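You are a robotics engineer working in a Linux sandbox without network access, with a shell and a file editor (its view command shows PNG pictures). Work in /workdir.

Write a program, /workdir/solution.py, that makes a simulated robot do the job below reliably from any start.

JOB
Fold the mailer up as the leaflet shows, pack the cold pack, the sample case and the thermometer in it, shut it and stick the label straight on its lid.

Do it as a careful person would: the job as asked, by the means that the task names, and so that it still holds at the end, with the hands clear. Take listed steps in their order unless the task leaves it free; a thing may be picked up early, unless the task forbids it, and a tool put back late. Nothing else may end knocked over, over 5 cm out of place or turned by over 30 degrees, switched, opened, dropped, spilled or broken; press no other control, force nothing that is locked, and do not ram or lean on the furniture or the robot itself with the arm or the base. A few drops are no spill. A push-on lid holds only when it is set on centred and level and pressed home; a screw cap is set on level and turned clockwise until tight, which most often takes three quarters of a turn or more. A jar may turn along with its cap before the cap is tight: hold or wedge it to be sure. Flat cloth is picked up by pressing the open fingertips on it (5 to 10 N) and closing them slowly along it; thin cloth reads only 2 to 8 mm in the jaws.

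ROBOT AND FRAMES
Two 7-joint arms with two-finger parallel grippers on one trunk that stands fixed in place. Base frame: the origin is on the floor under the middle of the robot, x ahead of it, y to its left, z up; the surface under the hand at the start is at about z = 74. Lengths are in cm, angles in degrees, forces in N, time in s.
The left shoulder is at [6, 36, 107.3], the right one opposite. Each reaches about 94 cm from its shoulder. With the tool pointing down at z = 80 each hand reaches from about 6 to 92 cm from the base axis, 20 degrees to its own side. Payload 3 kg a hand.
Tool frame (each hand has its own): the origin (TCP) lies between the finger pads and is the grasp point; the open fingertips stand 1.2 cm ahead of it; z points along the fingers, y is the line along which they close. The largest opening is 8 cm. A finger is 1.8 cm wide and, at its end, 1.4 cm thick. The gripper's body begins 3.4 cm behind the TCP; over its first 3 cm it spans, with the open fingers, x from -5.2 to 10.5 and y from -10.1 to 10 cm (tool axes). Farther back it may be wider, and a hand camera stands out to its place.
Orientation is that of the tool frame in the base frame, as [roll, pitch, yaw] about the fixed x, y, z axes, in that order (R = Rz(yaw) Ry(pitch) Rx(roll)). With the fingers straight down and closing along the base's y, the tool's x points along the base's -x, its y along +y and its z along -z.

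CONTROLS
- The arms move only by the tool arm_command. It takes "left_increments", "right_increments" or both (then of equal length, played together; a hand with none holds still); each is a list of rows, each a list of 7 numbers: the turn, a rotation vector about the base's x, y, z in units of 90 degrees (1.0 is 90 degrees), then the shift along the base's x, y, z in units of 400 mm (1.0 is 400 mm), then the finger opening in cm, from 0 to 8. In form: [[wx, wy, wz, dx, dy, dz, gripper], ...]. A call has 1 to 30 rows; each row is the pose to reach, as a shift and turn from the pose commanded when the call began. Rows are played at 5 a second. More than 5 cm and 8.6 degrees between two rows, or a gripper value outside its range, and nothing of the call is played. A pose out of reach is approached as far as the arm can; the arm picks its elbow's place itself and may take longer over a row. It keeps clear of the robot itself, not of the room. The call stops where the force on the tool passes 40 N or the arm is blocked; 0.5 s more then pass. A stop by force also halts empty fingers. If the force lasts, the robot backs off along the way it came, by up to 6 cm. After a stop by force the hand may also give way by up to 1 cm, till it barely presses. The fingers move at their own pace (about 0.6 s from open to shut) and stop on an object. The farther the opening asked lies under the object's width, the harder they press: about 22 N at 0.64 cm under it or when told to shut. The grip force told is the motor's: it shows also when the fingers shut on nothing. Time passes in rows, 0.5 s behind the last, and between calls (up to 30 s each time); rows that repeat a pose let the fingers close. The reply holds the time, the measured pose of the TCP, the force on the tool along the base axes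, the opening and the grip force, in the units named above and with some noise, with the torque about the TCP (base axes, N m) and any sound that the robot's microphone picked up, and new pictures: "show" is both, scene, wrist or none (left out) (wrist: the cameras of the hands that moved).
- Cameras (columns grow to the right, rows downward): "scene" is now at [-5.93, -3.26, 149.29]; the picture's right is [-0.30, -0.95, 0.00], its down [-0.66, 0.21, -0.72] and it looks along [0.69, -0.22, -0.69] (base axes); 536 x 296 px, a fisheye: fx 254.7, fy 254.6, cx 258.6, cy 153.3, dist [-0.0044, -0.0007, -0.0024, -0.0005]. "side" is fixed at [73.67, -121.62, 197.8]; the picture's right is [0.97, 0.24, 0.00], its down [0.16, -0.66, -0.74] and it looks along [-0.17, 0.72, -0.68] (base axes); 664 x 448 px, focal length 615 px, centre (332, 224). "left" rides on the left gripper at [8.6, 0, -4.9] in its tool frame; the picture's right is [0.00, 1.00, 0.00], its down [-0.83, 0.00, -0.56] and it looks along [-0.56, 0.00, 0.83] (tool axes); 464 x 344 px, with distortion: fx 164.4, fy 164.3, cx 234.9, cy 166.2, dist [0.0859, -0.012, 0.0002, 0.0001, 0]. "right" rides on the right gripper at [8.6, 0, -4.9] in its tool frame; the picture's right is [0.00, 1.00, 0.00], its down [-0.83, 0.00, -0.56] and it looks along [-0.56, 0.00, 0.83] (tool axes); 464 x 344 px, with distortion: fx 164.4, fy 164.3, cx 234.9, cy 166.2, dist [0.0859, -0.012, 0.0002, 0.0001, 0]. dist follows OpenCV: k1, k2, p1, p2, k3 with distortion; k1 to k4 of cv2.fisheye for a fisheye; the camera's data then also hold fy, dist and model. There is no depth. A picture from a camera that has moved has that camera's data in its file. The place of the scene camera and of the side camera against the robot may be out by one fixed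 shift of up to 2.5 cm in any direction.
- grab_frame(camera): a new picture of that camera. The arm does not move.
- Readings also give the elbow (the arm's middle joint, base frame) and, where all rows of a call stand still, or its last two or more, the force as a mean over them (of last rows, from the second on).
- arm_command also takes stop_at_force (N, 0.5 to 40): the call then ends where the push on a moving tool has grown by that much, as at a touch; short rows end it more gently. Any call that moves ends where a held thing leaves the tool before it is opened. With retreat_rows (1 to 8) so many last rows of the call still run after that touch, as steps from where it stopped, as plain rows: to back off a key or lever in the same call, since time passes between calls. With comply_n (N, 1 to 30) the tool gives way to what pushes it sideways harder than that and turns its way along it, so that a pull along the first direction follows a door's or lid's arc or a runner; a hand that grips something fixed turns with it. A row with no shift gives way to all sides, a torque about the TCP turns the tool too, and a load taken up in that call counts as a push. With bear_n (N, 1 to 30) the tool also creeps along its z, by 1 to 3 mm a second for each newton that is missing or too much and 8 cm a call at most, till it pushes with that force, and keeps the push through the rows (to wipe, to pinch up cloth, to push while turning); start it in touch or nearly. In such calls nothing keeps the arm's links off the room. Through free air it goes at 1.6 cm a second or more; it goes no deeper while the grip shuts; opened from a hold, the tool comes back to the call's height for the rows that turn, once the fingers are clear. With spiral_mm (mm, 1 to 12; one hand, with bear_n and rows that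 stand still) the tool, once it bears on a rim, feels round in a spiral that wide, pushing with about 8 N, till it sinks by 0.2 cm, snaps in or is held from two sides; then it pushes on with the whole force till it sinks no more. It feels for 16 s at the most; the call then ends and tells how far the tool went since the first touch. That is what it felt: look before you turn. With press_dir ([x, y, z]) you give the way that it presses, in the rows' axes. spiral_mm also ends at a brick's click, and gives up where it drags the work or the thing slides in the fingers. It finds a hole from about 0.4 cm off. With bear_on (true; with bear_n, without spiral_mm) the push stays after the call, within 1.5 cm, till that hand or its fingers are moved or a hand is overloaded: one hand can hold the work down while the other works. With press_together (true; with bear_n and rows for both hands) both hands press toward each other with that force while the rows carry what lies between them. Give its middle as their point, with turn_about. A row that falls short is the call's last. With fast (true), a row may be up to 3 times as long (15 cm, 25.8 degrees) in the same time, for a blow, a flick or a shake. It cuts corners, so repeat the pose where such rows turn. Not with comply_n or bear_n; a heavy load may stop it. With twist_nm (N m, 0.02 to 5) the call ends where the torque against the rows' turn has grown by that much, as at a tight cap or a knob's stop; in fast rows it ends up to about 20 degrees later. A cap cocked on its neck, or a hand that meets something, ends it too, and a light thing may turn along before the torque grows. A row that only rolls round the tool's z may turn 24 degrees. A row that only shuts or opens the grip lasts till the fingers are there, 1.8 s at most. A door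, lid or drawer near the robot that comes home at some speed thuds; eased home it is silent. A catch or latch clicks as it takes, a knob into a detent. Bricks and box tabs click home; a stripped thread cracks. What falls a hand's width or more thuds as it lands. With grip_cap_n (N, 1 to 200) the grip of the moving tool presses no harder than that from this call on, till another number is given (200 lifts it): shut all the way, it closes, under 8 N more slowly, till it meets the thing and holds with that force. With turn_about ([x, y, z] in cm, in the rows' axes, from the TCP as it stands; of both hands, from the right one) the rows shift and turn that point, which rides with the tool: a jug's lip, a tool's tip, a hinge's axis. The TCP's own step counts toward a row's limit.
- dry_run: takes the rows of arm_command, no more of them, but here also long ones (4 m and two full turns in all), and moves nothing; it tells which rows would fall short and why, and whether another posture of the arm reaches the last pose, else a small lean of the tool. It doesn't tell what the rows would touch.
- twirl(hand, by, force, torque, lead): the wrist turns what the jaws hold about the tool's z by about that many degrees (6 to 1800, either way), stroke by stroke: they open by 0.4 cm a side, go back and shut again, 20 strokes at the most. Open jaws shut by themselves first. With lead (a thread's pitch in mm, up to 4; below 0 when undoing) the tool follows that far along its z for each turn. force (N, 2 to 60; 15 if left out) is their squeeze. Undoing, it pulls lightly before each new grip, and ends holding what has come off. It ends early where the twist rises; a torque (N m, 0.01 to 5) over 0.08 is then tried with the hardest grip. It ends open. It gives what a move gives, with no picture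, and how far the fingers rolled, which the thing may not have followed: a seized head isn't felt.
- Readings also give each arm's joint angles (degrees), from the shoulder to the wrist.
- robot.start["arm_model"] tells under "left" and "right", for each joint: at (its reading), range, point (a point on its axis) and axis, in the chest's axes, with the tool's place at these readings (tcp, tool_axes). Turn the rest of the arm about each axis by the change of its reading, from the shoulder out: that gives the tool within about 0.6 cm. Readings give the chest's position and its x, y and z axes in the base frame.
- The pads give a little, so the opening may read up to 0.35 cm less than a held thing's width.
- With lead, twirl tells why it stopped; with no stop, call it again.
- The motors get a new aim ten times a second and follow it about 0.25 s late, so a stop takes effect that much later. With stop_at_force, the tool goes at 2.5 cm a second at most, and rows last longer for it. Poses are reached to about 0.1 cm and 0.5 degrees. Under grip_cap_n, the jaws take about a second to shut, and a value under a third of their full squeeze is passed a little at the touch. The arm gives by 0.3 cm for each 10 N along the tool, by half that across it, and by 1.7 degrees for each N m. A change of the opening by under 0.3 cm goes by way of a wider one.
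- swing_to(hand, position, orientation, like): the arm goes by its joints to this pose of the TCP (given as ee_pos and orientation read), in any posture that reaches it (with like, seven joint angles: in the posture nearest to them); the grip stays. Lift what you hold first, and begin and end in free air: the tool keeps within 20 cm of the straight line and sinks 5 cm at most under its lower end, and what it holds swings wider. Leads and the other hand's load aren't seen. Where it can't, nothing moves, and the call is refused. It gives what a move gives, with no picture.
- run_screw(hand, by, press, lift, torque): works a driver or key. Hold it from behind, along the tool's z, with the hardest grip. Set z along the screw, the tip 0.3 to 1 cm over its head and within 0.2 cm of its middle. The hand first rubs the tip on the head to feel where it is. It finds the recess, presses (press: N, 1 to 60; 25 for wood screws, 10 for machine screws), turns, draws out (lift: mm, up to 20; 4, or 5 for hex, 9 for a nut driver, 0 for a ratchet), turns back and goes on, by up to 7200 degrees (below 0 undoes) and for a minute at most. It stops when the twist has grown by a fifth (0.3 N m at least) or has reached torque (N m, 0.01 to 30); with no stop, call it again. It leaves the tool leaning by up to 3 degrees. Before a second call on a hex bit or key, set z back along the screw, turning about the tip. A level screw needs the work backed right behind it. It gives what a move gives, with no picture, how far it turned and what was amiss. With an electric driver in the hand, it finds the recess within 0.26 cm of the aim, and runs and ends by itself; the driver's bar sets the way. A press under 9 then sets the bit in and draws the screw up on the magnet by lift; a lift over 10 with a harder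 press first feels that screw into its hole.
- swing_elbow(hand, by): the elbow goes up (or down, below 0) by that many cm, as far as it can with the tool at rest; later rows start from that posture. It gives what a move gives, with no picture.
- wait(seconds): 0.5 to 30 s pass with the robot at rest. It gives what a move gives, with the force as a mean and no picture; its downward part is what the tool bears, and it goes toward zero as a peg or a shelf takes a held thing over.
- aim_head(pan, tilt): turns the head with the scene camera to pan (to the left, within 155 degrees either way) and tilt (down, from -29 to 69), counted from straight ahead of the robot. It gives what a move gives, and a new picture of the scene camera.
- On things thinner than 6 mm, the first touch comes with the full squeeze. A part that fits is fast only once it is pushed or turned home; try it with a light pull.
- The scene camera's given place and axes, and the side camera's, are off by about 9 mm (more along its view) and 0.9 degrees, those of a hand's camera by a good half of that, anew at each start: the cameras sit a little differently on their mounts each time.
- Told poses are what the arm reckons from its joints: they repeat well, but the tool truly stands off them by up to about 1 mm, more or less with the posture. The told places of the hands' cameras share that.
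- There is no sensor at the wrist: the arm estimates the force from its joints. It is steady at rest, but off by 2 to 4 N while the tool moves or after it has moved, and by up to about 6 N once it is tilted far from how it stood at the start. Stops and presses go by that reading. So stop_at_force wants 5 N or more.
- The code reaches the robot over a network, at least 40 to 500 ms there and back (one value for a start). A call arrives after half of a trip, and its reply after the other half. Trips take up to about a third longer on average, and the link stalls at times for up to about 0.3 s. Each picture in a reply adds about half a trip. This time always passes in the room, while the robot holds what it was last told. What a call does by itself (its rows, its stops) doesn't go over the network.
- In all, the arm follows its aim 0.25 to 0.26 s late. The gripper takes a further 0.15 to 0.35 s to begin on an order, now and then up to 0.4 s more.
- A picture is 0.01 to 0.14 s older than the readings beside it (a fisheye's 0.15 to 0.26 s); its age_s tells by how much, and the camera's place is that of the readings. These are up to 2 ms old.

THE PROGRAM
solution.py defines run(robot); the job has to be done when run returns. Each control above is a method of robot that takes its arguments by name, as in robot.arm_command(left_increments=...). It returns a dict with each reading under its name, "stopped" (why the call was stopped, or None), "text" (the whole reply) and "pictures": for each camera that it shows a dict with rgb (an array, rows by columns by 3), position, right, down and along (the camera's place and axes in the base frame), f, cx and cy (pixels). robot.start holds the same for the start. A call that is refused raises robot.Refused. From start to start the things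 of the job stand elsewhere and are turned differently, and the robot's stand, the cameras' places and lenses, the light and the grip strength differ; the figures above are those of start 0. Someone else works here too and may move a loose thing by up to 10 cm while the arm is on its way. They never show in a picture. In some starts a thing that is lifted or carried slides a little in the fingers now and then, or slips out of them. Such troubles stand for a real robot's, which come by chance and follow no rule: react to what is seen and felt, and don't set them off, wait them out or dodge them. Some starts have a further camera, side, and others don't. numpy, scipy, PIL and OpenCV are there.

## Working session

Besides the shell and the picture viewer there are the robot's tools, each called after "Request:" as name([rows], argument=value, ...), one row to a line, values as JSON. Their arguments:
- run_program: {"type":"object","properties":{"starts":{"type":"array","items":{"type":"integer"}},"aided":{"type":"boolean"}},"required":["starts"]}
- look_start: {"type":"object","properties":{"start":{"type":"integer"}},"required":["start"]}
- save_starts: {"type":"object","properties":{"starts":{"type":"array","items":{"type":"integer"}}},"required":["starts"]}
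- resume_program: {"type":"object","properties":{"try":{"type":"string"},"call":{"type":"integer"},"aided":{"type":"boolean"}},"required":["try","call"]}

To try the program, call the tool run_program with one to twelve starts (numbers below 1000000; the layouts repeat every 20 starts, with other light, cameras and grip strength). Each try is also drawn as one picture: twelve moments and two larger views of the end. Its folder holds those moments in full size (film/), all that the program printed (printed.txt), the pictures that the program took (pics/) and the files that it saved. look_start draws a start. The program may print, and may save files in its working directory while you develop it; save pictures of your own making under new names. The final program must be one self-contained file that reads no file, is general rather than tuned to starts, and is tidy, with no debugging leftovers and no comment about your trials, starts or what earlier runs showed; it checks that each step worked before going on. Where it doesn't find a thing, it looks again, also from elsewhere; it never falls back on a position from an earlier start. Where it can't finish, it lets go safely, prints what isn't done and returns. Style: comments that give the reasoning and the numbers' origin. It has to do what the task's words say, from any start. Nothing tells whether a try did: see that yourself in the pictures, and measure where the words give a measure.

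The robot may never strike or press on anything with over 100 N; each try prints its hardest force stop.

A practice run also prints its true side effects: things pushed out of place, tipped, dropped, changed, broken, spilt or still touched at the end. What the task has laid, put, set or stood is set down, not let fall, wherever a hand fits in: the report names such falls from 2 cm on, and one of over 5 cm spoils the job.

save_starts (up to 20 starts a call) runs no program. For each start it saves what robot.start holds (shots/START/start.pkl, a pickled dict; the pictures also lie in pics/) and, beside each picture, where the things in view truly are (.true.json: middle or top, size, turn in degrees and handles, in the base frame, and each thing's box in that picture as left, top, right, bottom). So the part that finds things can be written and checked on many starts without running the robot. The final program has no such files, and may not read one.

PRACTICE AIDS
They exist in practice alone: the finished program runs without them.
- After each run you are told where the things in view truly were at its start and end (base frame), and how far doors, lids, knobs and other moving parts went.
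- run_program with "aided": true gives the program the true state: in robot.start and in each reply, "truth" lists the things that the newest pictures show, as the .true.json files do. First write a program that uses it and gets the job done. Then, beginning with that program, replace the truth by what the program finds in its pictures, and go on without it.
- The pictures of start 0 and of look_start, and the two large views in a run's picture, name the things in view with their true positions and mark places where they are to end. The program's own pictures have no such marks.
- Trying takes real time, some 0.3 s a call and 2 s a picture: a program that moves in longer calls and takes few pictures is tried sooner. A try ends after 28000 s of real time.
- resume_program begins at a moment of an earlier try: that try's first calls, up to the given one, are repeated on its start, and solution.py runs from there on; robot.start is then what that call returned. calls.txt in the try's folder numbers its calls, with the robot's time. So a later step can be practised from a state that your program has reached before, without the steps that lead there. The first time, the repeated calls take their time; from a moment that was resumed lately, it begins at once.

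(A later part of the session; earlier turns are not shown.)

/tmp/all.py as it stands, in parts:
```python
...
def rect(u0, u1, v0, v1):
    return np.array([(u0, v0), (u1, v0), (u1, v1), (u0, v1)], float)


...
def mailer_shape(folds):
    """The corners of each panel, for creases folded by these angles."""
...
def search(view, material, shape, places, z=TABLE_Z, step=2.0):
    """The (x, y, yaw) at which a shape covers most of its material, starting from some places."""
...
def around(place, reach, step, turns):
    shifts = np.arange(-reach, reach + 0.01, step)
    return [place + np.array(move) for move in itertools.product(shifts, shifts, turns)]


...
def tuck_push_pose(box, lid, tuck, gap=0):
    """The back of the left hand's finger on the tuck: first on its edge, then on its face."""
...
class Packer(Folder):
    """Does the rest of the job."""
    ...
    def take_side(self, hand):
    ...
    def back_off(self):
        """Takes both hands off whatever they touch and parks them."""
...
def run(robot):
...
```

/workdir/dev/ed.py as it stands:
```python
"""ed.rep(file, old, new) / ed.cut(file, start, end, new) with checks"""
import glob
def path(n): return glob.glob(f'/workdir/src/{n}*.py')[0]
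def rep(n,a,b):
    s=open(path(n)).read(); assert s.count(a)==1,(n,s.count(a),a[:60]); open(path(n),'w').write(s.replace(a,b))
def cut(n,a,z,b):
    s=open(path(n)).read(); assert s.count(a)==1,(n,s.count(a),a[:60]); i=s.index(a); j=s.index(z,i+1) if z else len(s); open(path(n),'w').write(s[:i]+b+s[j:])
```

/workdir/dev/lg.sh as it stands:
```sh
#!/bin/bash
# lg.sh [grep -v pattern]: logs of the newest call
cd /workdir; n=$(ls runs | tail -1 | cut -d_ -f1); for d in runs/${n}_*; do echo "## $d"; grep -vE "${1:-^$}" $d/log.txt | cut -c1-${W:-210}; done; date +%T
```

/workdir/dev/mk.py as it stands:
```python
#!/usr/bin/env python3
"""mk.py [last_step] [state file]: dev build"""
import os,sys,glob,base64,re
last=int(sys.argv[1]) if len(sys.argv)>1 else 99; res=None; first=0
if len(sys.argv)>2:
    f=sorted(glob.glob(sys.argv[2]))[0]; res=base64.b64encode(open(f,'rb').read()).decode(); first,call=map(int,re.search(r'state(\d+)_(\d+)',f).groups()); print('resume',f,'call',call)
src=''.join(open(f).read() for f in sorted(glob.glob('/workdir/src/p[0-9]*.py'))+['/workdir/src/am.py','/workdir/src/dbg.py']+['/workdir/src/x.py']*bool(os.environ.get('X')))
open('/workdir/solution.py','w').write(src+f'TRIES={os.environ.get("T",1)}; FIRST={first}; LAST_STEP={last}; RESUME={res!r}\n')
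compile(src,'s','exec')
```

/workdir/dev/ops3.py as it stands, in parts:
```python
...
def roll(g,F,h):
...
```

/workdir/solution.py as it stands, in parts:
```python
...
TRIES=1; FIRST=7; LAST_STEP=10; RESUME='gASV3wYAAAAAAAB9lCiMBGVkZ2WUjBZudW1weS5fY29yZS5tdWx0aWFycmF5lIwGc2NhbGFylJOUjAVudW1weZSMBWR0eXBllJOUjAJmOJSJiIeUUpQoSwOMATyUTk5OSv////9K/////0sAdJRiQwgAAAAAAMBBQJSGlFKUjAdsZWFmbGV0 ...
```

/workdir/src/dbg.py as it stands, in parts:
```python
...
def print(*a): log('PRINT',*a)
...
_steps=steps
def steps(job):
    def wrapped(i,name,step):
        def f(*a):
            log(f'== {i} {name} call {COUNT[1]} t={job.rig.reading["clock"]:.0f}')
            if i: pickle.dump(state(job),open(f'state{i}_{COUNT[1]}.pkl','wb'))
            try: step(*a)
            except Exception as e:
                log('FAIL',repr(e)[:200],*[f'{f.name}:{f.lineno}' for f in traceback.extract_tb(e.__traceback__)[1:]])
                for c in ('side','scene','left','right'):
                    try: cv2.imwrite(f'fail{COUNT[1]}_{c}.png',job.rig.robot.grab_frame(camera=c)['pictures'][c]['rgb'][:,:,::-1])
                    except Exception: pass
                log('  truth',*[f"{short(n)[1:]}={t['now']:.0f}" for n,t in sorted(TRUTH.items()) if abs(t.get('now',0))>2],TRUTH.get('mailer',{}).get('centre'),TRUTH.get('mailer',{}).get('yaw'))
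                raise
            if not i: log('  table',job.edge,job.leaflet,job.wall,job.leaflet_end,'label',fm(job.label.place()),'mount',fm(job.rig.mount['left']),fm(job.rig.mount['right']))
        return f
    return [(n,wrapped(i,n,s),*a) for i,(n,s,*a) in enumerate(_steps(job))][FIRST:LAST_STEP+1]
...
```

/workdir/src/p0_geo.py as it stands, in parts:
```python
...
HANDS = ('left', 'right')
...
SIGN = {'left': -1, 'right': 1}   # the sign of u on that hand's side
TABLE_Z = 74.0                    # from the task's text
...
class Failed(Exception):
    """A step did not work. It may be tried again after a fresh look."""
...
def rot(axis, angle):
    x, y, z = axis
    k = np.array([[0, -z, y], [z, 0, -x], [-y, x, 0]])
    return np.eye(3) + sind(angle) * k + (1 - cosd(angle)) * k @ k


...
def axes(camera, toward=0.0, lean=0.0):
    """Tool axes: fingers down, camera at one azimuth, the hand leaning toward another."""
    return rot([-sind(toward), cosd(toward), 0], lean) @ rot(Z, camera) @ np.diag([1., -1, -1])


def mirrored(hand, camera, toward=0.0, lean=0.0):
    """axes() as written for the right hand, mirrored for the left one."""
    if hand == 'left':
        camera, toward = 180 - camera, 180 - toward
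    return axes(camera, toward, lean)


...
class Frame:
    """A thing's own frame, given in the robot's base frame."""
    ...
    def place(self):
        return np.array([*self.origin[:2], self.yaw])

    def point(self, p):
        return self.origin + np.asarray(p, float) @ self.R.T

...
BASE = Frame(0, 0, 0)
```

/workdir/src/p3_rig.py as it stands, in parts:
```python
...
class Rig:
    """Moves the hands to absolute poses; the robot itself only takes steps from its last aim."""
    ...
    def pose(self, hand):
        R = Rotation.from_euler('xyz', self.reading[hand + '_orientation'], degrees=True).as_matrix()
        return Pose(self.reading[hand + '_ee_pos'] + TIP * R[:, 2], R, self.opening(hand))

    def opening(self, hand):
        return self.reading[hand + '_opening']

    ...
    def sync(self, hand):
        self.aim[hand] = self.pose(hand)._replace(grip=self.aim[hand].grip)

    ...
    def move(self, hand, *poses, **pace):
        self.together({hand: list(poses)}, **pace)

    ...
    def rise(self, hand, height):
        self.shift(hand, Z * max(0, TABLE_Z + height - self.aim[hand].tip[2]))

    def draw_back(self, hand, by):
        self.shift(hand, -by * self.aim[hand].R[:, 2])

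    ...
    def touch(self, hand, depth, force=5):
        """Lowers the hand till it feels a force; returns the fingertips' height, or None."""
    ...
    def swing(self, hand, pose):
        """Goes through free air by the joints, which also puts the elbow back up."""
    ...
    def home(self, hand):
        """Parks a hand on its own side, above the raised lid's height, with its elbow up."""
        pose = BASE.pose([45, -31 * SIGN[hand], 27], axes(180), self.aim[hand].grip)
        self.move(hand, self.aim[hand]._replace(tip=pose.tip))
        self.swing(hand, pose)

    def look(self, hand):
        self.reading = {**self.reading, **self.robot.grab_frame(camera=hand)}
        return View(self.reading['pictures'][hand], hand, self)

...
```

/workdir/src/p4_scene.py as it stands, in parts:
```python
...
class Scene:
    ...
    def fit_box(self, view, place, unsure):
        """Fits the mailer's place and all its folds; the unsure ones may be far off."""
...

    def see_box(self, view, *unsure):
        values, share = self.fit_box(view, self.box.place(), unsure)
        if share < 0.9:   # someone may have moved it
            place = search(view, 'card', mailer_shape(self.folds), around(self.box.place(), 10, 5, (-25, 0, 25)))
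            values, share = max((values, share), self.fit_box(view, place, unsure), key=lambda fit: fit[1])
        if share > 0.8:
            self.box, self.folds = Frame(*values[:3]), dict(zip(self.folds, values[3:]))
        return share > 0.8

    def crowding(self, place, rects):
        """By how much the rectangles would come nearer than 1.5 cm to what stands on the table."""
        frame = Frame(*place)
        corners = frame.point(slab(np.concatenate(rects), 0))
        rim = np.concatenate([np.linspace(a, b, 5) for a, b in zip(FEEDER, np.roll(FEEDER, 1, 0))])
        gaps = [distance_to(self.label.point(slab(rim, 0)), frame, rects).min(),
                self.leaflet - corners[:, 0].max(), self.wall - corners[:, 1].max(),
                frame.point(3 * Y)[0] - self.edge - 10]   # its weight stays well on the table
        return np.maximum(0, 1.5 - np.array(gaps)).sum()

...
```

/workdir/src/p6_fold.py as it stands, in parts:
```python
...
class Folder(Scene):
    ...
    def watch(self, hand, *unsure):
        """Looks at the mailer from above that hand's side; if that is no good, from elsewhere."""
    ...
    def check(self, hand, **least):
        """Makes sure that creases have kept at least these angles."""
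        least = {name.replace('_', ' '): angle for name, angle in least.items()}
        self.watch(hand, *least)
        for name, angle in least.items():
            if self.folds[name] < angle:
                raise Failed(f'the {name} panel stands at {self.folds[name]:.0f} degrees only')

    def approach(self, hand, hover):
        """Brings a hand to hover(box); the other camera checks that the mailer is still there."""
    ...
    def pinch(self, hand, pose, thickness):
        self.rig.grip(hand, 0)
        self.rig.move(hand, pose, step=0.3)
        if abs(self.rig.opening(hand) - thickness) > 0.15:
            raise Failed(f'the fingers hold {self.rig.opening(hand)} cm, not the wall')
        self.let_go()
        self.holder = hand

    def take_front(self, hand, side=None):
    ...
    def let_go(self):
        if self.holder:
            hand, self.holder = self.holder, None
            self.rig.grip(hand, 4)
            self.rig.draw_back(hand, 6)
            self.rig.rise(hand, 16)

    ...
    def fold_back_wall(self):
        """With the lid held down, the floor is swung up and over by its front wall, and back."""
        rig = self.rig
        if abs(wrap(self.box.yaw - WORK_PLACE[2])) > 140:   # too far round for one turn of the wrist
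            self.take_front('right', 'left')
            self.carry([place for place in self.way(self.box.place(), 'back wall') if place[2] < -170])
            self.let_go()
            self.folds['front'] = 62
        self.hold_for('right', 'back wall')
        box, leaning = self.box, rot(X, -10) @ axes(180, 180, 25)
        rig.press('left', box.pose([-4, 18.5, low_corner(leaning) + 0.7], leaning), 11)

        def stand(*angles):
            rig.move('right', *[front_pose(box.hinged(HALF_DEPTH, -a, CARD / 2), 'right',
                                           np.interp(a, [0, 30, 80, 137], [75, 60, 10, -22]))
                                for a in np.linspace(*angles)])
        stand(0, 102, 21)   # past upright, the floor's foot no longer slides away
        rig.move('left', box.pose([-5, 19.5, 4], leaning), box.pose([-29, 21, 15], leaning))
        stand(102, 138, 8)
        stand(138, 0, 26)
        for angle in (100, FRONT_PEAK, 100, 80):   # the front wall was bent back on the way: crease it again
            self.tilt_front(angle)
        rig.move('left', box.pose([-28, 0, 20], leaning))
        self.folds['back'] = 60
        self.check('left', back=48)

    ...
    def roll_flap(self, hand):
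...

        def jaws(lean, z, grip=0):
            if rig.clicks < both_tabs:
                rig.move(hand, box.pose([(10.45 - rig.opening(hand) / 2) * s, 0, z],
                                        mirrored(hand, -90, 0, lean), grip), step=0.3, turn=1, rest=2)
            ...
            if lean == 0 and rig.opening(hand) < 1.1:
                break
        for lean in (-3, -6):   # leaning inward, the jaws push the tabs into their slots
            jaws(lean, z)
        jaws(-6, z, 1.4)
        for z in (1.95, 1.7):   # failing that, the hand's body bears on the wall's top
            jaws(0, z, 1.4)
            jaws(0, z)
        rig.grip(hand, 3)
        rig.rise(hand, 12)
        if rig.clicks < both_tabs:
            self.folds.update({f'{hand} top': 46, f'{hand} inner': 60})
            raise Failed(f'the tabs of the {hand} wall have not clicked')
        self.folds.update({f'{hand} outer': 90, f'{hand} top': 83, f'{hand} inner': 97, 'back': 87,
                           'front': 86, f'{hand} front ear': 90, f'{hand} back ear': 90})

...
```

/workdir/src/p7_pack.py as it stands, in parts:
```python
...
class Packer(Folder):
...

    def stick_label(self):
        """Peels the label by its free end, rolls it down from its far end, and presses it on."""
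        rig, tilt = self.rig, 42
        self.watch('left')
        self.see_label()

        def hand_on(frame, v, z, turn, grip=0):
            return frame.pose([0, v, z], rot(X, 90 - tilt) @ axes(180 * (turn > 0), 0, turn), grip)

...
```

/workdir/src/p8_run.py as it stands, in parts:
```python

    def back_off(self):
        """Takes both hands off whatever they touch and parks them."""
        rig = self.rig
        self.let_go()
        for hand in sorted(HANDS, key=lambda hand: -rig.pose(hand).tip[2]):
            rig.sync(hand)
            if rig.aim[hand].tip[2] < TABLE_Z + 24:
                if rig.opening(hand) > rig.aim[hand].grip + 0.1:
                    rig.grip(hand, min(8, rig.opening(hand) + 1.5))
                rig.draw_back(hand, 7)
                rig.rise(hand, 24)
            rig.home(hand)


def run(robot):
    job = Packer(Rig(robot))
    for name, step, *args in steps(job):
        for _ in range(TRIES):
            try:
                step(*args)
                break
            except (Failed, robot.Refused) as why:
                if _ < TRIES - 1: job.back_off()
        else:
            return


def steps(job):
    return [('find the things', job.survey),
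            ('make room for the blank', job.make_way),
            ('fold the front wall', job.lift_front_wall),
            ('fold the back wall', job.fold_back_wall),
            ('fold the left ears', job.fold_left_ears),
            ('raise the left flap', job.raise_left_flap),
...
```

```bash
cd /workdir; dev/lg.sh '^  k'
```

```text
## runs/065_start22
== 7 lock the left side call 233 t=430
  p l lean25 o3.98 fz-1,15 0.0 90.9 41.8 5.8 1.2 -0.1,0.0,0.2
  p l lean35 o3.95 fz-1,12 0.0 0.0 90.4 42.0 11.6 -0.1,0.0,0.4
  p r lean30 o1.17 fz-1,5 0.0 0.0 90.4 42.2 10.5 -0.1,0.0,0.4
  p l lean0 o3.25 fz2,8 0.0 0.0 90.3 99.2 48.5 0.2,0.0,0.1
  p l lean0 o2.34 fz0,6 0.0 0.0 90.4 99.0 57.6 0.0,-0.1,0.1
  p r lean30 o1.2 fz-0,2 87.8 90.5 90.3 99.0 58.1 0.0,0.0,0.1
  p l lean1 o1.74 fz3,2 84.3 84.3 89.8 85.5 79.4 0.1,0.1,0.2
  p l lean4 o1.22 fz4,2 83.3 83.3 89.4 72.0 101.6 0.3,0.1,0.1
  p l lean8 o1.12 fz3,2 83.3 83.3 89.6 70.6 104.7 0.2,0.0,0.8
  p l lean4 o1.09 fz3,2 83.3 83.3 89.6 70.3 105.5 0.1,0.1,0.2
  p l lean0 o0.94 fz2,2 83.2 83.3 90.0 67.8 112.2 0.1,0.1,0.2
  p l lean-2 o0.91 fz8,2 83.4 83.4 90.4 70.0 110.0 0.1,0.1,0.2
  p l lean-5 o0.99 fz4,2 83.5 83.5 90.4 73.6 106.6 0.2,0.1,0.2
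  p l lean-6 o1.38 fz-0,2 83.5 83.6 90.2 73.0 106.1 0.1,0.1,0.1
  p l lean0 o1.38 fz4,3 83.7 83.7 90.0 74.8 104.4 0.1,0.1,0.2
  p l lean0 o0.91 fz5,3 83.8 83.8 89.7 76.5 103.7 0.3,0.2,0.2
   TEXT 329 lock_left_side:1245 roll_flap:1211 heard: click, click
  p l lean0 o1.4 fz7,2 83.9 83.9 89.6 80.4 98.9 0.3,0.2,0.4
  p l lean0 o3.02 fz-0,2 83.9 83.9 89.6 80.4 98.9 0.2,0.2,0.1
  p l lean0 o3.02 fz-1,2 83.9 0.0 89.6 80.4 98.9 0.2,0.2,0.1
== 8 fold the right ears call 346 t=521
== 9 raise the right flap call 373 t=574
== 10 lock the right side call 384 t=595
  p r lean25 o4.0 fz-0,3 87.9 83.9 42.6 3.1 1.4 0.2,-0.0,0.2
  p r lean35 o3.98 fz0,4 87.8 0.0 90.4 38.5 11.6 0.0,0.1,0.2
   TEXT 398 lock_right_side:1259 roll_flap:1191 stopped in row 11 (right hand): the held thing left the tool; the commanded pose is now the measured one
  p r lean0 o3.25 fz0,7 87.6 0.0 90.0 98.0 47.6 0.2,0.1,0.1
  p r lean0 o2.31 fz3,3 87.7 0.0 90.3 98.5 59.0 0.2,0.1,0.1
  p r lean1 o1.64 fz5,5 87.7 0.0 90.4 79.4 87.5 0.1,0.1,0.1
  p r lean3 o1.01 fz2,7 87.7 0.0 89.8 69.6 108.3 0.0,0.1,0.2
  p r lean7 o1.04 fz6,5 87.5 0.0 90.1 66.3 113.6 0.1,0.1,0.2
  p r lean3 o0.96 fz3,6 87.5 0.0 89.9 71.2 108.9 0.2,0.1,0.2
  p r lean0 o0.91 fz4,5 87.6 0.0 90.0 75.1 105.1 0.1,0.1,0.1
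  p r lean-2 o0.94 fz-1,7 87.6 0.0 90.4 77.6 102.7 0.1,0.1,0.1
   TEXT 439 lock_right_side:1259 roll_flap:1208 heard: click, click
  p r lean-5 o0.99 fz2,5 87.6 0.0 90.4 80.0 100.3 0.1,0.1,0.2
  p r lean-6 o2.99 fz2,3 87.6 0.0 89.6 79.9 99.3 0.2,0.1,0.2
  p r lean-6 o2.99 fz0,2 87.6 0.0 89.6 79.9 99.3 0.2,0.1,0.2
19:01:19
```

```bash
cd /workdir/dev
cat > e.py <<'E'
from ed import *
cut('p6',"        def jaws(lean, z, grip=0):","        rig.grip(hand, 3)\n        rig.rise(hand, 12)\n        if rig.clicks","""        def rock(*leans):
            for lean in leans:
                if rig.clicks < both_tabs:
                    rig.move(hand, box.pose([(10.45 - rig.opening(hand) / 2) * s, 0, z + 0.1],
                                            mirrored(hand, -90, 0, lean)), turn=1, rest=1)
        rock(4, 8, 4, 0)   # leaning outward, the jaws lift the tabs over the floor
        if rig.opening(hand) > 1.1:   # two walls and an ear are 0.9 cm
            rock(6, 12, 6, 0)
        rock(-3, -6)       # leaning inward, they start the tabs in their slots
        for height, grip in itertools.product((1.95, 1.7, 1.45, 1.3), (1.4, 0)):
            if rig.clicks < both_tabs:   # the hand's body meets the wall's top at 2.2 and presses them home
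                rig.grip(hand, grip)
                rig.move(hand, box.pose([9.95 * s, 0, height], axes(-90), grip), step=0.2, turn=2)
""")
rep('p6',"box.pose([-29, 21, 15], leaning))","box.pose([-27, 21, 15], axes(180, 180, 10)))")
rep('p6',"rig.move('left', box.pose([-28, 0, 20], leaning))","rig.move('left', box.pose([-26, 0, 20], axes(180, 180, 10)))")
cut('p3',"        pose = BASE.pose([45, -31","    def look(self","""        aim, side = self.aim[hand], -SIGN[hand]
        self.move(hand, aim._replace(tip=BASE.point([50, side * min(side * aim.tip[1] + 8, 31), 28])))
        self.swing(hand, BASE.pose([47, 31 * side, 28], axes(180), aim.grip))

""")
cut('p7',"        self.let_go()\n        self.watch('left')\n        box = self.approach('left', lambda box: box.pose([0, 9, 28]","    def stick_label","""        if self.folds['lid'] < 15:
            self.take_side('right')
            self.let_go()
        self.watch('left')
        box = self.approach('left', lambda box: box.pose([0, 9, 28], axes(180)))
        if self.crowding(box.place(), [rect(-11, 11, 0, 16)]) > 1.5:
            raise Failed('there is no room for a hand behind the box')

        def steer(*stages):   # a lid that is partly down already is taken from where it is
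            rig.move('left', *[tuck_push_pose(box, min(lid, 95 - self.folds['lid']), max(tuck, self.folds['tuck']), *gap)
                               for lid, tuck, *gap in stages], step=0.6, turn=4)

        def backstop(u, v, z):   # the right hand keeps the box from sliding away under that push
            return box.pose([u, 7.55 + v, 5.3 + z], axes(90, 90, 28), 8)
        steer((95, 33, 1), (95, 38), (93, 52), (90, 68), (87, 86), (82, 97), (72, 106), (56, 110))
        rig.swing('right', backstop(26, 2, 14))
        rig.move('right', backstop(0, 2.5, 3), backstop(0, 1.5, 0))
        rig.move('right', backstop(0, 0, 0), step=0.5)
        steer((46, 112), (36, 112), (27, 112), (22, 109), (19, 105))
        # The tuck is in. The fingers go down before the wall, so that the hand's body shuts the lid.
        rig.move('left', *[box.pose([0, -10.2, z], rot(X, 5) @ axes(180, 180, lean))
                           for z, lean in ((6.5, 20), (2.6, 0))], step=0.4, turn=3)
        rig.touch('left', 1.8, 12)
        rig.rise('left', 16)
        rig.move('right', backstop(0, 2.5, 3), backstop(26, 2, 14))
        self.folds.update(lid=90, tuck=89, back=90)
        self.check('left', lid=84, tuck=75)

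""")
# recovery
cut('p7',"    def back_off",None,'''    def back_off(self):
        """Takes both hands off whatever they touch and parks them, as far as that can be done."""
        rig = self.rig
        for hand in sorted(HANDS, key=lambda hand: (hand == self.holder, -rig.pose(hand).tip[2])):
            with suppress(Failed, rig.robot.Refused):
                rig.sync(hand)
                if hand == self.holder:
                    self.let_go()
                elif rig.aim[hand].tip[2] < TABLE_Z + 22:
                    if rig.opening(hand) > 0.15:
                        rig.grip(hand, min(8, rig.opening(hand) + 3))
                    rig.draw_back(hand, 7)
                rig.rise(hand, 22)
                rig.home(hand)
''')
cut('p8',"def run(robot):","def steps",'''def run(robot):
    job = Packer(Rig(robot))
    todo = steps(job)
    while todo:
        name, step, *args = todo[0]
        for _ in range(TRIES):
            try:
                step(*args)
                break
            except (Failed, robot.Refused) as why:
                print(f'Could not {name}: {why}.')
                job.back_off()
        else:
            print('Not done: ' + ', '.join(name for name, *_ in todo) + '.')
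            return
        del todo[0]


''')
cut('p4',"    def see_box","    def crowding",'''    def see_box(self, view, *unsure):
        fits = [self.fit_box(view, self.box.place(), unsure)]
        if fits[0][1] < 0.92:   # someone may have moved it, or creases may have sprung back
            moved = search(view, 'card', mailer_shape(self.folds), around(self.box.place(), 10, 5, (-25, 0, 25)))
            creased = [name for name in self.folds if name in unsure or self.folds[name] > 20]
            fits += [self.fit_box(view, *guess) for guess in
                     ((moved, unsure), (self.box.place(), 2 * creased), (moved, 2 * creased))]
        best = max(share for _, share in fits)
        if best > 0.85:   # the earlier fits assume less, so they go first if they are about as good
            values = next(values for values, share in fits if share > best - 0.02)
            self.box, self.folds = Frame(*values[:3]), dict(zip(self.folds, values[3:]))
        return best > 0.85

''')
E
python3 e.py; cd ..; grep -h "  table" runs/0[56]*/log.txt | cut -c1-40 | sort | uniq -c; T=2 dev/mk.py
```

```text
      1   table 25.5 74.5 53.5 22.0 label 60.9,-
      1   table 25.5 74.7 53.5 23.0 label 60.8,-
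      2   table 25.5 75.5 53.5 23.0 label 57.4,-
      2   table 35.5 84.5 53.5 53.5 label 49.9,-
      1   table 35.5 85.5 53.5 22.0 label 60.1,-
      1   table 35.5 85.5 53.5 23.0 label 60.1,-
Traceback (most recent call last):
  File "/workdir/dev/e.py", line 53, in <module>
    cut('p7',"    def back_off",None,'''    def back_off(self):
    ~~~^^^^^^^^^^^^^^^^^^^^^^^^^^^^^^^^^^^^^^^^^^^^^^^^^^^^^^^^
            """Takes both hands off whatever they touch and parks them, as far as that can be done."""
            ^^^^^^^^^^^^^^^^^^^^^^^^^^^^^^^^^^^^^^^^^^^^^^^^^^^^^^^^^^^^^^^^^^^^^^^^^^^^^^^^^^^^^^^^^^
    ...<11 lines>...
                    rig.home(hand)
                    ^^^^^^^^^^^^^^
    ''')
    ^^^^
  File "/workdir/dev/ed.py", line 7, in cut
    s=open(path(n)).read(); assert s.count(a)==1,(n,s.count(a),a[:60]); i=s.index(a); j=s.index(z,i+1) if z else len(s); open(path(n),'w').write(s[:i]+b+s[j:])
                                   ^^^^^^^^^^^^^
AssertionError: ('p7', 0, '    def back_off')
```

Request:
run_program(starts=[29,24,25,20], aided=true)

```text
start 29: the program crashed; ended at 453 s after 238 calls; force stops 1, the hardest at 40 N; side effects: none; picture: runs/066_start29/film.png
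truly, at the start (base frame, cm): mailer middle [51.7, -2.6, 74.1], turned -85.0 degrees; cold pack middle [73.6, 22.5, 74.9], turned -68.0 degrees; mailer inside top [52.1, -2.6, 74.3], turned -85.0 degrees; sample case middle [61.6, 32.2, 75.0], turned -71.0 degrees; thermometer middle [43.3, 40.1, 74.8], turned -149.0 degrees; label middle [49.9, -40.9, 81.5], turned -92.0 degrees; mailer right back ear middle [62.2, -14.6, 74.1], turned to 0.0 degrees (shut 90.0, open 0.0); mailer right lid wing middle [71.7, -12.5, 74.1], turned to 0.0 degrees (shut 90.0, open 0.0); mailer back wall middle [61.2, -1.8, 74.1], turned to -0.0 degrees (shut 90.0, open 0.0); mailer right outer wall middle [52.9, -16.1, 74.1], turned to 0.0 degrees (shut 90.0, open 0.0); mailer lid middle [70.6, -1.0, 74.1], turned to 0.0 degrees (shut 90.0, open 0.0); mailer right wall top middle [53.2, -19.6, 74.1], turned to 0.0 degrees (shut 90.0, open 0.0); mailer right inner wall middle [53.5, -23.0, 74.1], turned to 0.0 degrees (shut 90.0, open 0.0); mailer left inner wall middle [49.9, 17.7, 74.1], turned to 0.0 degrees (shut 90.0, open 0.0); mailer tuck flap middle [79.6, -0.2, 74.1], turned to -0.0 degrees (shut 90.0, open 0.0); mailer left wall top middle [50.2, 14.3, 74.1], turned to 0.0 degrees (shut 90.0, open 0.0)
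truly, at the end (base frame, cm): mailer middle [48.1, -2.9, 74.1], turned -90.0 degrees; cold pack middle [73.6, 22.5, 74.9], turned -68.0 degrees; mailer inside top [48.5, -2.9, 74.3], turned -90.0 degrees; sample case middle [61.6, 32.2, 75.0], turned -71.0 degrees; thermometer middle [43.3, 40.1, 74.8], turned -149.0 degrees; label middle [49.9, -40.9, 81.5], turned -92.0 degrees; mailer left inner wall middle [48.1, 17.5, 74.2], turned to -0.0 degrees (shut 90.0, open 0.0); mailer left wall top middle [48.1, 14.1, 74.2], turned to -0.0 degrees (shut 90.0, open 0.0); mailer left lid wing middle [62.7, 8.6, 83.8], turned to 0.2 degrees (shut 90.0, open 0.0); mailer left back ear middle [54.3, 7.2, 78.3], turned to 86.9 degrees (shut 90.0, open 0.0); mailer left outer wall middle [48.1, 10.6, 74.2], turned to 0.0 degrees (shut 90.0, open 0.0); mailer left front ear middle [42.8, 7.1, 78.2], turned to 88.7 degrees (shut 90.0, open 0.0); mailer right front ear middle [40.3, -15.8, 76.8], turned to 0.0 degrees (shut 90.0, open 0.0); mailer front wall middle [40.2, -2.9, 76.9], turned to 62.2 degrees (shut 90.0, open 0.0); mailer right outer wall middle [48.1, -16.4, 74.2], turned to 0.5 degrees (shut 90.0, open 0.0); mailer right wall top middle [48.1, -19.9, 74.2], turned to -0.0 degrees (shut 90.0, open 0.0)
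truly, parts that move: mailer right back ear turns from 90 (shut) to 0 (open) degrees: 0 at the start, -0.1 to 0.2 on the way, 0.2 at the end; mailer right lid wing turns from 90 (shut) to 0 (open) degrees: 0 at the start, 0 to 0.2 on the way, 0.2 at the end; mailer back wall turns from 90 (shut) to 0 (open) degrees: -0 at the start, -0 to 135.9 on the way, 48.9 at the end; mailer right outer wall turns from 90 (shut) to 0 (open) degrees: 0 at the start, -0.7 to 0.7 on the way, 0.5 at the end; mailer lid turns from 90 (shut) to 0 (open) degrees: 0 at the start, 0 to 1.2 on the way, 1.2 at the end; mailer right wall top turns from 90 (shut) to 0 (open) degrees: 0 at the start, 0 to 0 on the way, -0 at the end; mailer right inner wall turns from 90 (shut) to 0 (open) degrees: 0 at the start, 0 to 0 on the way, -0 at the end; mailer left inner wall turns from 90 (shut) to 0 (open) degrees: 0 at the start, 0 to 0 on the way, -0 at the end
Traceback (most recent call last):
  File "solution.py", line 1514, in run
    step(*args)
    ~~~~^^^^^^^
  File "solution.py", line 1618, in f
    try: step(*a)
         ~~~~^^^^
  File "solution.py", line 1222, in fold_left_ears
    self.fold_ears('left', 170)
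    ~~~~~~~~~~~~~~^^^^^^^^^^^^^
  File "solution.py", line 1161, in fold_ears
    self.rig.move(hand, self.box.pose([24 * SIGN[hand], -5, 18], mirrored(hand, -40)))
    ~~~~~~~~~~~~~^^^^^^^^^^^^^^^^^^^^^^^^^^^^^^^^^^^^^^^^^^^^^^^^^^^^^^^^^^^^^^^^^^^^^
  File "solution.py", line 518, in move
    self.together({hand: list(poses)}, **pace)
    ~~~~~~~~~~~~~^^^^^^^^^^^^^^^^^^^^^^^^^^^^^
  File "solution.py", line 509, in together
    raise Failed('a pose is out of reach')
<run_path>.Failed: a pose is out of reach

During handling of the above exception, another exception occurred:

Traceback (most recent call last):
  File "solution.py", line 1517, in run
    if _ < TRIES - 1: job.back_off()
                      ~~~~~~~~~~~~^^
  File "solution.py", line 1506, in back_off
    rig.home(hand)
    ~~~~~~~~^^^^^^
  File "solution.py", line 573, in home
    self.move(hand, aim._replace(tip=BASE.point([50, side * min(side * aim.tip[1] + 8, 31), 28])))
    ~~~~~~~~~^^^^^^^^^^^^^^^^^^^^^^^^^^^^^^^^^^^^^^^^^^^^^^^^^^^^^^^^^^^^^^^^^^^^^^^^^^^^^^^^^^^^^
  File "solution.py", line 518, in move
    self.together({hand: list(poses)}, **pace)
    ~~~~~~~~~~~~~^^^^^^^^^^^^^^^^^^^^^^^^^^^^^
  File "solution.py", line 509, in together
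    raise Failed('a pose is out of reach')
<run_path>.Failed: a pose is out of reach

start 24: the program ran to its end; ended at 915 s after 493 calls; force stops 1, the hardest at 48 N; side effects: send label feed is still touched; picture: runs/066_start24/film.png
truly, at the start (base frame, cm): mailer middle [38.1, -4.2, 74.1], turned -112.0 degrees; cold pack middle [60.7, 26.3, 74.9], turned -154.0 degrees; mailer inside top [38.5, -4.4, 74.3], turned -112.0 degrees; sample case middle [42.6, 44.2, 75.0], turned 91.0 degrees; thermometer middle [42.0, 27.4, 74.8], turned 145.0 degrees; label middle [57.4, -38.0, 81.5], turned -80.0 degrees; mailer tuck flap middle [64.0, -14.9, 74.1], turned to -0.0 degrees (shut 90.0, open 0.0); mailer right lid wing middle [51.4, -22.2, 74.1], turned to 0.0 degrees (shut 90.0, open 0.0); mailer lid middle [55.6, -11.4, 74.1], turned to -0.0 degrees (shut 90.0, open 0.0); label feeder middle [60.9, -37.4, 77.7], turned -80.0 degrees; mailer left inner wall middle [45.9, 14.7, 74.1], turned to 0.0 degrees (shut 90.0, open 0.0); mailer back wall middle [47.0, -7.9, 74.1], turned to -0.0 degrees (shut 90.0, open 0.0); mailer right back ear middle [42.0, -19.7, 74.1], turned to 0.0 degrees (shut 90.0, open 0.0); mailer left lid wing middle [60.1, -0.8, 74.1], turned to 0.0 degrees (shut 90.0, open 0.0); mailer left wall top middle [44.6, 11.5, 74.1], turned to 0.0 degrees (shut 90.0, open 0.0); mailer left outer wall middle [43.2, 8.3, 74.1], turned to 0.0 degrees (shut 90.0, open 0.0)
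truly, at the end (base frame, cm): thermometer middle [38.9, 32.9, 74.8], turned 144.0 degrees; label middle [55.1, -32.9, 81.5], turned 141.0 degrees; label feeder middle [60.9, -37.4, 77.7], turned -80.0 degrees; mailer left wall top middle [47.0, 10.9, 80.5], turned to 80.1 degrees (shut 90.0, open 0.0); mailer left lid wing middle [47.1, 10.1, 78.0], turned to 89.0 degrees (shut 90.0, open 0.0); mailer left front ear middle [43.1, 10.9, 77.5], turned to 89.6 degrees (shut 90.0, open 0.0); mailer left outer wall middle [47.0, 11.2, 77.3], turned to 89.6 degrees (shut 90.0, open 0.0); mailer left inner wall middle [47.0, 10.5, 77.5], turned to 99.2 degrees (shut 90.0, open 0.0); mailer lid middle [47.2, 0.9, 80.4], turned to 91.5 degrees (shut 90.0, open 0.0); mailer tuck flap middle [40.9, 0.9, 77.5], turned to 87.4 degrees (shut 90.0, open 0.0); mailer right wall top middle [46.9, -9.1, 80.5], turned to 79.4 degrees (shut 90.0, open 0.0); mailer front wall middle [40.2, 0.9, 77.3], turned to 84.0 degrees (shut 90.0, open 0.0); mailer right outer wall middle [46.9, -9.5, 77.3], turned to 89.6 degrees (shut 90.0, open 0.0); mailer right inner wall middle [46.9, -8.7, 77.5], turned to 99.8 degrees (shut 90.0, open 0.0); mailer right lid wing middle [47.1, -8.3, 78.0], turned to 89.5 degrees (shut 90.0, open 0.0); mailer back wall middle [53.4, 0.9, 77.3], turned to 88.9 degrees (shut 90.0, open 0.0)
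truly, parts that move: mailer tuck flap turns from 90 (shut) to 0 (open) degrees: -0 at the start, -0.3 to 106.6 on the way, 87.4 at the end; mailer right lid wing turns from 90 (shut) to 0 (open) degrees: 0 at the start, 0 to 166.2 on the way, 89.5 at the end; mailer lid turns from 90 (shut) to 0 (open) degrees: -0 at the start, -0.8 to 91.5 on the way, 91.5 at the end; mailer left inner wall turns from 90 (shut) to 0 (open) degrees: 0 at the start, 0 to 109.7 on the way, 99.2 at the end; mailer back wall turns from 90 (shut) to 0 (open) degrees: -0 at the start, -0 to 135.8 on the way, 88.9 at the end; mailer right back ear turns from 90 (shut) to 0 (open) degrees: 0 at the start, -0.1 to 162.8 on the way, 89.6 at the end; mailer left lid wing turns from 90 (shut) to 0 (open) degrees: 0 at the start, 0 to 164.9 on the way, 89 at the end; mailer left wall top turns from 90 (shut) to 0 (open) degrees: 0 at the start, 0 to 99.3 on the way, 80.1 at the end

start 25: the program ran to its end; ended at 487 s after 288 calls; force stops 0; side effects: send box right back ear is still touched; picture: runs/066_start25/film.png
truly, at the start (base frame, cm): mailer middle [37.0, -1.4, 74.1], turned -85.0 degrees; cold pack middle [48.1, 35.5, 74.9], turned -144.0 degrees; mailer inside top [37.4, -1.4, 74.3], turned -85.0 degrees; sample case middle [34.5, 32.2, 75.0], turned -101.0 degrees; thermometer middle [57.7, 28.6, 74.8], turned -161.0 degrees; label middle [60.8, -24.7, 81.5], turned -81.0 degrees; label feeder middle [64.3, -24.2, 77.7], turned -81.0 degrees; mailer right lid wing middle [56.9, -11.4, 74.1], turned to 0.0 degrees (shut 90.0, open 0.0); mailer left inner wall middle [35.3, 18.9, 74.1], turned to 0.0 degrees (shut 90.0, open 0.0); mailer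 right back ear middle [47.4, -13.5, 74.1], turned to 0.0 degrees (shut 90.0, open 0.0); mailer lid middle [55.8, 0.1, 74.1], turned to -0.0 degrees (shut 90.0, open 0.0); mailer tuck flap middle [64.8, 0.9, 74.1], turned to -0.0 degrees (shut 90.0, open 0.0); mailer left wall top middle [35.6, 15.5, 74.1], turned to 0.0 degrees (shut 90.0, open 0.0); mailer back wall middle [46.5, -0.6, 74.1], turned to -0.0 degrees (shut 90.0, open 0.0); mailer leaflet middle [84.6, 0.0, 87.3], turned -90.0 degrees; mailer left back ear middle [45.3, 12.2, 74.1], turned to 0.0 degrees (shut 90.0, open 0.0)
truly, at the end (base frame, cm): mailer middle [49.7, 0.4, 74.1], turned -93.0 degrees; cold pack middle [62.3, 39.5, 74.9], turned -144.0 degrees; mailer inside top [50.0, 0.4, 74.3], turned -93.0 degrees; sample case middle [33.5, 36.9, 75.0], turned -100.0 degrees; thermometer middle [71.2, 30.4, 74.8], turned -161.0 degrees; label middle [60.8, -24.7, 81.5], turned -81.0 degrees; mailer right front ear middle [43.3, -10.9, 77.9], turned to 55.6 degrees (shut 90.0, open 0.0); mailer right back ear middle [52.8, -10.9, 77.1], turned to 65.5 degrees (shut 90.0, open 0.0); mailer right outer wall middle [49.0, -13.1, 74.2], turned to 0.0 degrees (shut 90.0, open 0.0); mailer right wall top middle [48.8, -16.5, 74.2], turned to 0.0 degrees (shut 90.0, open 0.0); mailer right lid wing middle [54.9, -11.4, 86.8], turned to 0.3 degrees (shut 90.0, open 0.0); mailer right inner wall middle [48.7, -20.0, 74.2], turned to 0.0 degrees (shut 90.0, open 0.0); mailer back wall middle [55.9, 0.1, 77.3], turned to 92.2 degrees (shut 90.0, open 0.0); mailer front wall middle [41.8, 0.8, 76.9], turned to 61.3 degrees (shut 90.0, open 0.0); mailer lid middle [55.5, 0.2, 86.7], turned to 0.8 degrees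 (shut 90.0, open 0.0); mailer left lid wing middle [55.9, 11.7, 86.8], turned to 2.7 degrees (shut 90.0, open 0.0)
truly, parts that move: mailer right lid wing turns from 90 (shut) to 0 (open) degrees: 0 at the start, 0 to 0.5 on the way, 0.3 at the end; mailer left inner wall turns from 90 (shut) to 0 (open) degrees: 0 at the start, 0 to 10.7 on the way, 1.1 at the end; mailer right back ear turns from 90 (shut) to 0 (open) degrees: 0 at the start, 0 to 138 on the way, 65.5 at the end; mailer lid turns from 90 (shut) to 0 (open) degrees: -0 at the start, -0 to 1.1 on the way, 0.8 at the end; mailer tuck flap turns from 90 (shut) to 0 (open) degrees: -0 at the start, -0 to 0.1 on the way, 0.1 at the end; mailer left wall top turns from 90 (shut) to 0 (open) degrees: 0 at the start, 0 to 12.5 on the way, 1 at the end; mailer back wall turns from 90 (shut) to 0 (open) degrees: -0 at the start, -0 to 136 on the way, 92.2 at the end; mailer left back ear turns from 90 (shut) to 0 (open) degrees: 0 at the start, 0 to 114.3 on the way, 53.5 at the end

start 20: the program ran to its end; ended at 152 s after 105 calls; force stops 0; side effects: none; picture: runs/066_start20/film.png
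truly, at the start (base frame, cm): mailer middle [49.9, 4.4, 74.1], turned 162.0 degrees; cold pack middle [59.8, 40.0, 74.9], turned -135.0 degrees; mailer inside top [49.7, 4.0, 74.3], turned 162.0 degrees; sample case middle [45.7, 44.7, 75.0], turned -59.0 degrees; thermometer middle [53.7, 23.0, 74.8], turned 170.0 degrees; label middle [50.3, -37.3, 81.5], turned -69.0 degrees; mailer back wall middle [46.9, -4.7, 74.1], turned to -0.0 degrees (shut 90.0, open 0.0); mailer left back ear middle [59.2, -8.5, 74.1], turned to 0.0 degrees (shut 90.0, open 0.0); mailer left outer wall middle [62.7, 0.3, 74.1], turned to 0.0 degrees (shut 90.0, open 0.0); mailer lid middle [44.1, -13.6, 74.1], turned to 0.0 degrees (shut 90.0, open 0.0); mailer left lid wing middle [55.0, -17.3, 74.1], turned to 0.0 degrees (shut 90.0, open 0.0); mailer left wall top middle [66.0, -0.8, 74.1], turned to 0.0 degrees (shut 90.0, open 0.0); mailer left inner wall middle [69.3, -1.8, 74.1], turned to 0.0 degrees (shut 90.0, open 0.0); mailer front wall middle [52.8, 13.5, 74.1], turned to 0.0 degrees (shut 90.0, open 0.0); mailer right back ear middle [34.7, -0.6, 74.1], turned to 0.0 degrees (shut 90.0, open 0.0); mailer left front ear middle [65.0, 9.5, 74.1], turned to -0.0 degrees (shut 90.0, open 0.0)
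truly, at the end (base frame, cm): mailer middle [49.7, 4.2, 74.1], turned 163.0 degrees; cold pack middle [59.8, 40.0, 74.9], turned -135.0 degrees; mailer inside top [49.6, 3.8, 74.3], turned 163.0 degrees; sample case middle [45.7, 44.7, 75.0], turned -59.0 degrees; thermometer middle [62.0, 28.9, 74.8], turned 170.0 degrees; label middle [50.3, -37.3, 81.5], turned -69.0 degrees; label feeder middle [53.6, -36.1, 77.7], turned -69.0 degrees; mailer tuck flap middle [41.7, -22.6, 74.1], turned to 0.0 degrees (shut 90.0, open 0.0); mailer right front ear middle [39.9, 16.2, 76.1], turned to -0.0 degrees (shut 90.0, open 0.0); mailer front wall middle [52.2, 12.6, 76.2], turned to 40.6 degrees (shut 90.0, open 0.0); mailer left lid wing middle [55.4, -17.4, 74.2], turned to 0.0 degrees (shut 90.0, open 0.0); mailer lid middle [44.3, -14.0, 74.2], turned to -0.0 degrees (shut 90.0, open 0.0); mailer right lid wing middle [33.2, -10.8, 74.2], turned to -0.0 degrees (shut 90.0, open 0.0); mailer right outer wall middle [36.8, 8.0, 74.2], turned to 0.0 degrees (shut 90.0, open 0.0); mailer left back ear middle [59.4, -8.5, 74.2], turned to 0.0 degrees (shut 90.0, open 0.0); mailer right wall top middle [33.5, 9.0, 74.2], turned to -0.0 degrees (shut 90.0, open 0.0)
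truly, parts that move: mailer back wall turns from 90 (shut) to 0 (open) degrees: -0 at the start, -0 to -0 on the way, 0 at the end; mailer left back ear turns from 90 (shut) to 0 (open) degrees: 0 at the start, 0 to 0 on the way, 0 at the end; mailer left outer wall turns from 90 (shut) to 0 (open) degrees: 0 at the start, 0 to 0 on the way, 0 at the end; mailer lid turns from 90 (shut) to 0 (open) degrees: 0 at the start, 0 to 0 on the way, -0 at the end; mailer left lid wing turns from 90 (shut) to 0 (open) degrees: 0 at the start, 0 to 0 on the way, 0 at the end; mailer left wall top turns from 90 (shut) to 0 (open) degrees: 0 at the start, 0 to 0 on the way, -0 at the end; mailer left inner wall turns from 90 (shut) to 0 (open) degrees: 0 at the start, 0 to 0 on the way, -0 at the end; mailer front wall turns from 90 (shut) to 0 (open) degrees: 0 at the start, 0 to 85.4 on the way, 40.6 at the end
```

```bash
cd /workdir; W=170 dev/lg.sh '^  k|^  table|^==|click, click|^PRINT Could'
```

```text
## runs/066_start20
FAIL Refused('it found no way there; nothing moved') fold_back_wall:1124 hold_for:1038 take_front:991 swing:562 f:1565 call:67 _answer:53
  truth FW=41 [49.7, 4.2, 74.1] 163.0
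FAIL Refused('it found no way there; nothing moved') fold_back_wall:1124 hold_for:1038 take_front:991 swing:562 f:1565 call:67 _answer:53
  truth FW=41 [49.7, 4.2, 74.1] 163.0
## runs/066_start24
FAIL Failed('the cold pack is not in the box') pack:1382
  truth BW=85 FW=88 LBE=90 LFE=90 LIW=99 LOW=90 LWT=80 RBE=90 RFE=90 RIW=100 ROW=90 RWT=79 [47.0, 0.9, 74.1] -90.0
   TEXT 471 stick_label:1480 approach:972 right hand out of reach, approached as far as the arm can: row 9 (row 9: the arm would meet the other arm; short by 1.7 cm and 0
FAIL Failed('a pose is out of reach') stick_label:1480 approach:972 move:518 together:509
  truth BW=89 FW=84 LBE=90 LFE=90 LIW=99 LLW=89 LOW=90 LWT=80 L=92 RBE=90 RFE=90 RIW=100 RLW=90 ROW=90 RWT=79 TF=87 [46.9, 0.9, 74.1] -90.0
   TEXT 489 stick_label:1474 stopped in row 13 (right hand): the force on the tool passed its limit at 48 N (the readings are from after the stop); the commanded pose is 
FAIL Failed('the arm stopped: stopped in row 13 (right hand): the force on the tool passed its limit at 48 N (the readings are from after the stop); the commanded pose is
  truth BW=89 FW=84 LBE=90 LFE=90 LIW=99 LLW=89 LOW=90 LWT=80 L=92 RBE=90 RFE=90 RIW=100 RLW=90 ROW=90 RWT=79 TF=87 [46.9, 0.9, 74.1] -90.0
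## runs/066_start25
   ELBOW 194 fold_left_ears:1222 fold_ears:1161 9,42,139
FAIL Failed('the front panel stands at 62 degrees only') lock_left_side:1243 check:965
  truth BW=92 FW=61 LBE=55 LFE=87 LLW=3 RBE=69 RFE=60 [48.5, 0.3, 74.2] -92.0
FAIL Failed('the front panel stands at 60 degrees only') lock_left_side:1243 check:965
  truth BW=92 FW=61 LBE=54 LFE=87 LLW=3 RBE=66 RFE=56 [49.7, 0.4, 74.1] -93.0
## runs/066_start29
   TEXT 81 lift_front_wall:1105 stopped in row 5 (left hand): the force on the tool passed its limit at 40 N (the readings are from after the stop); the commanded pose is
FAIL Failed('the front panel stands at 6 degrees only') lift_front_wall:1112 check:965
  truth [52.2, -2.7, 74.2] -83.0
   ELBOW 227 fold_left_ears:1222 fold_ears:1159 29,42,130
   TEXT 228 fold_left_ears:1222 fold_ears:1161 left hand out of reach, approached as far as the arm can: row 2 (row 2: joint 5, 6 at its end (1 is at the shoulder); short
FAIL Failed('a pose is out of reach') fold_left_ears:1222 fold_ears:1161 move:518 together:509
  truth BW=48 FW=69 LBE=87 LFE=89 [48.1, -2.9, 74.1] -90.0
   TEXT 238 back_off:1506 right hand out of reach, approached as far as the arm can: row 2 (row 2: joint 6, 7 at its end (1 is at the shoulder); short by 2.3 cm and 0.0 d
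19:24:20
```

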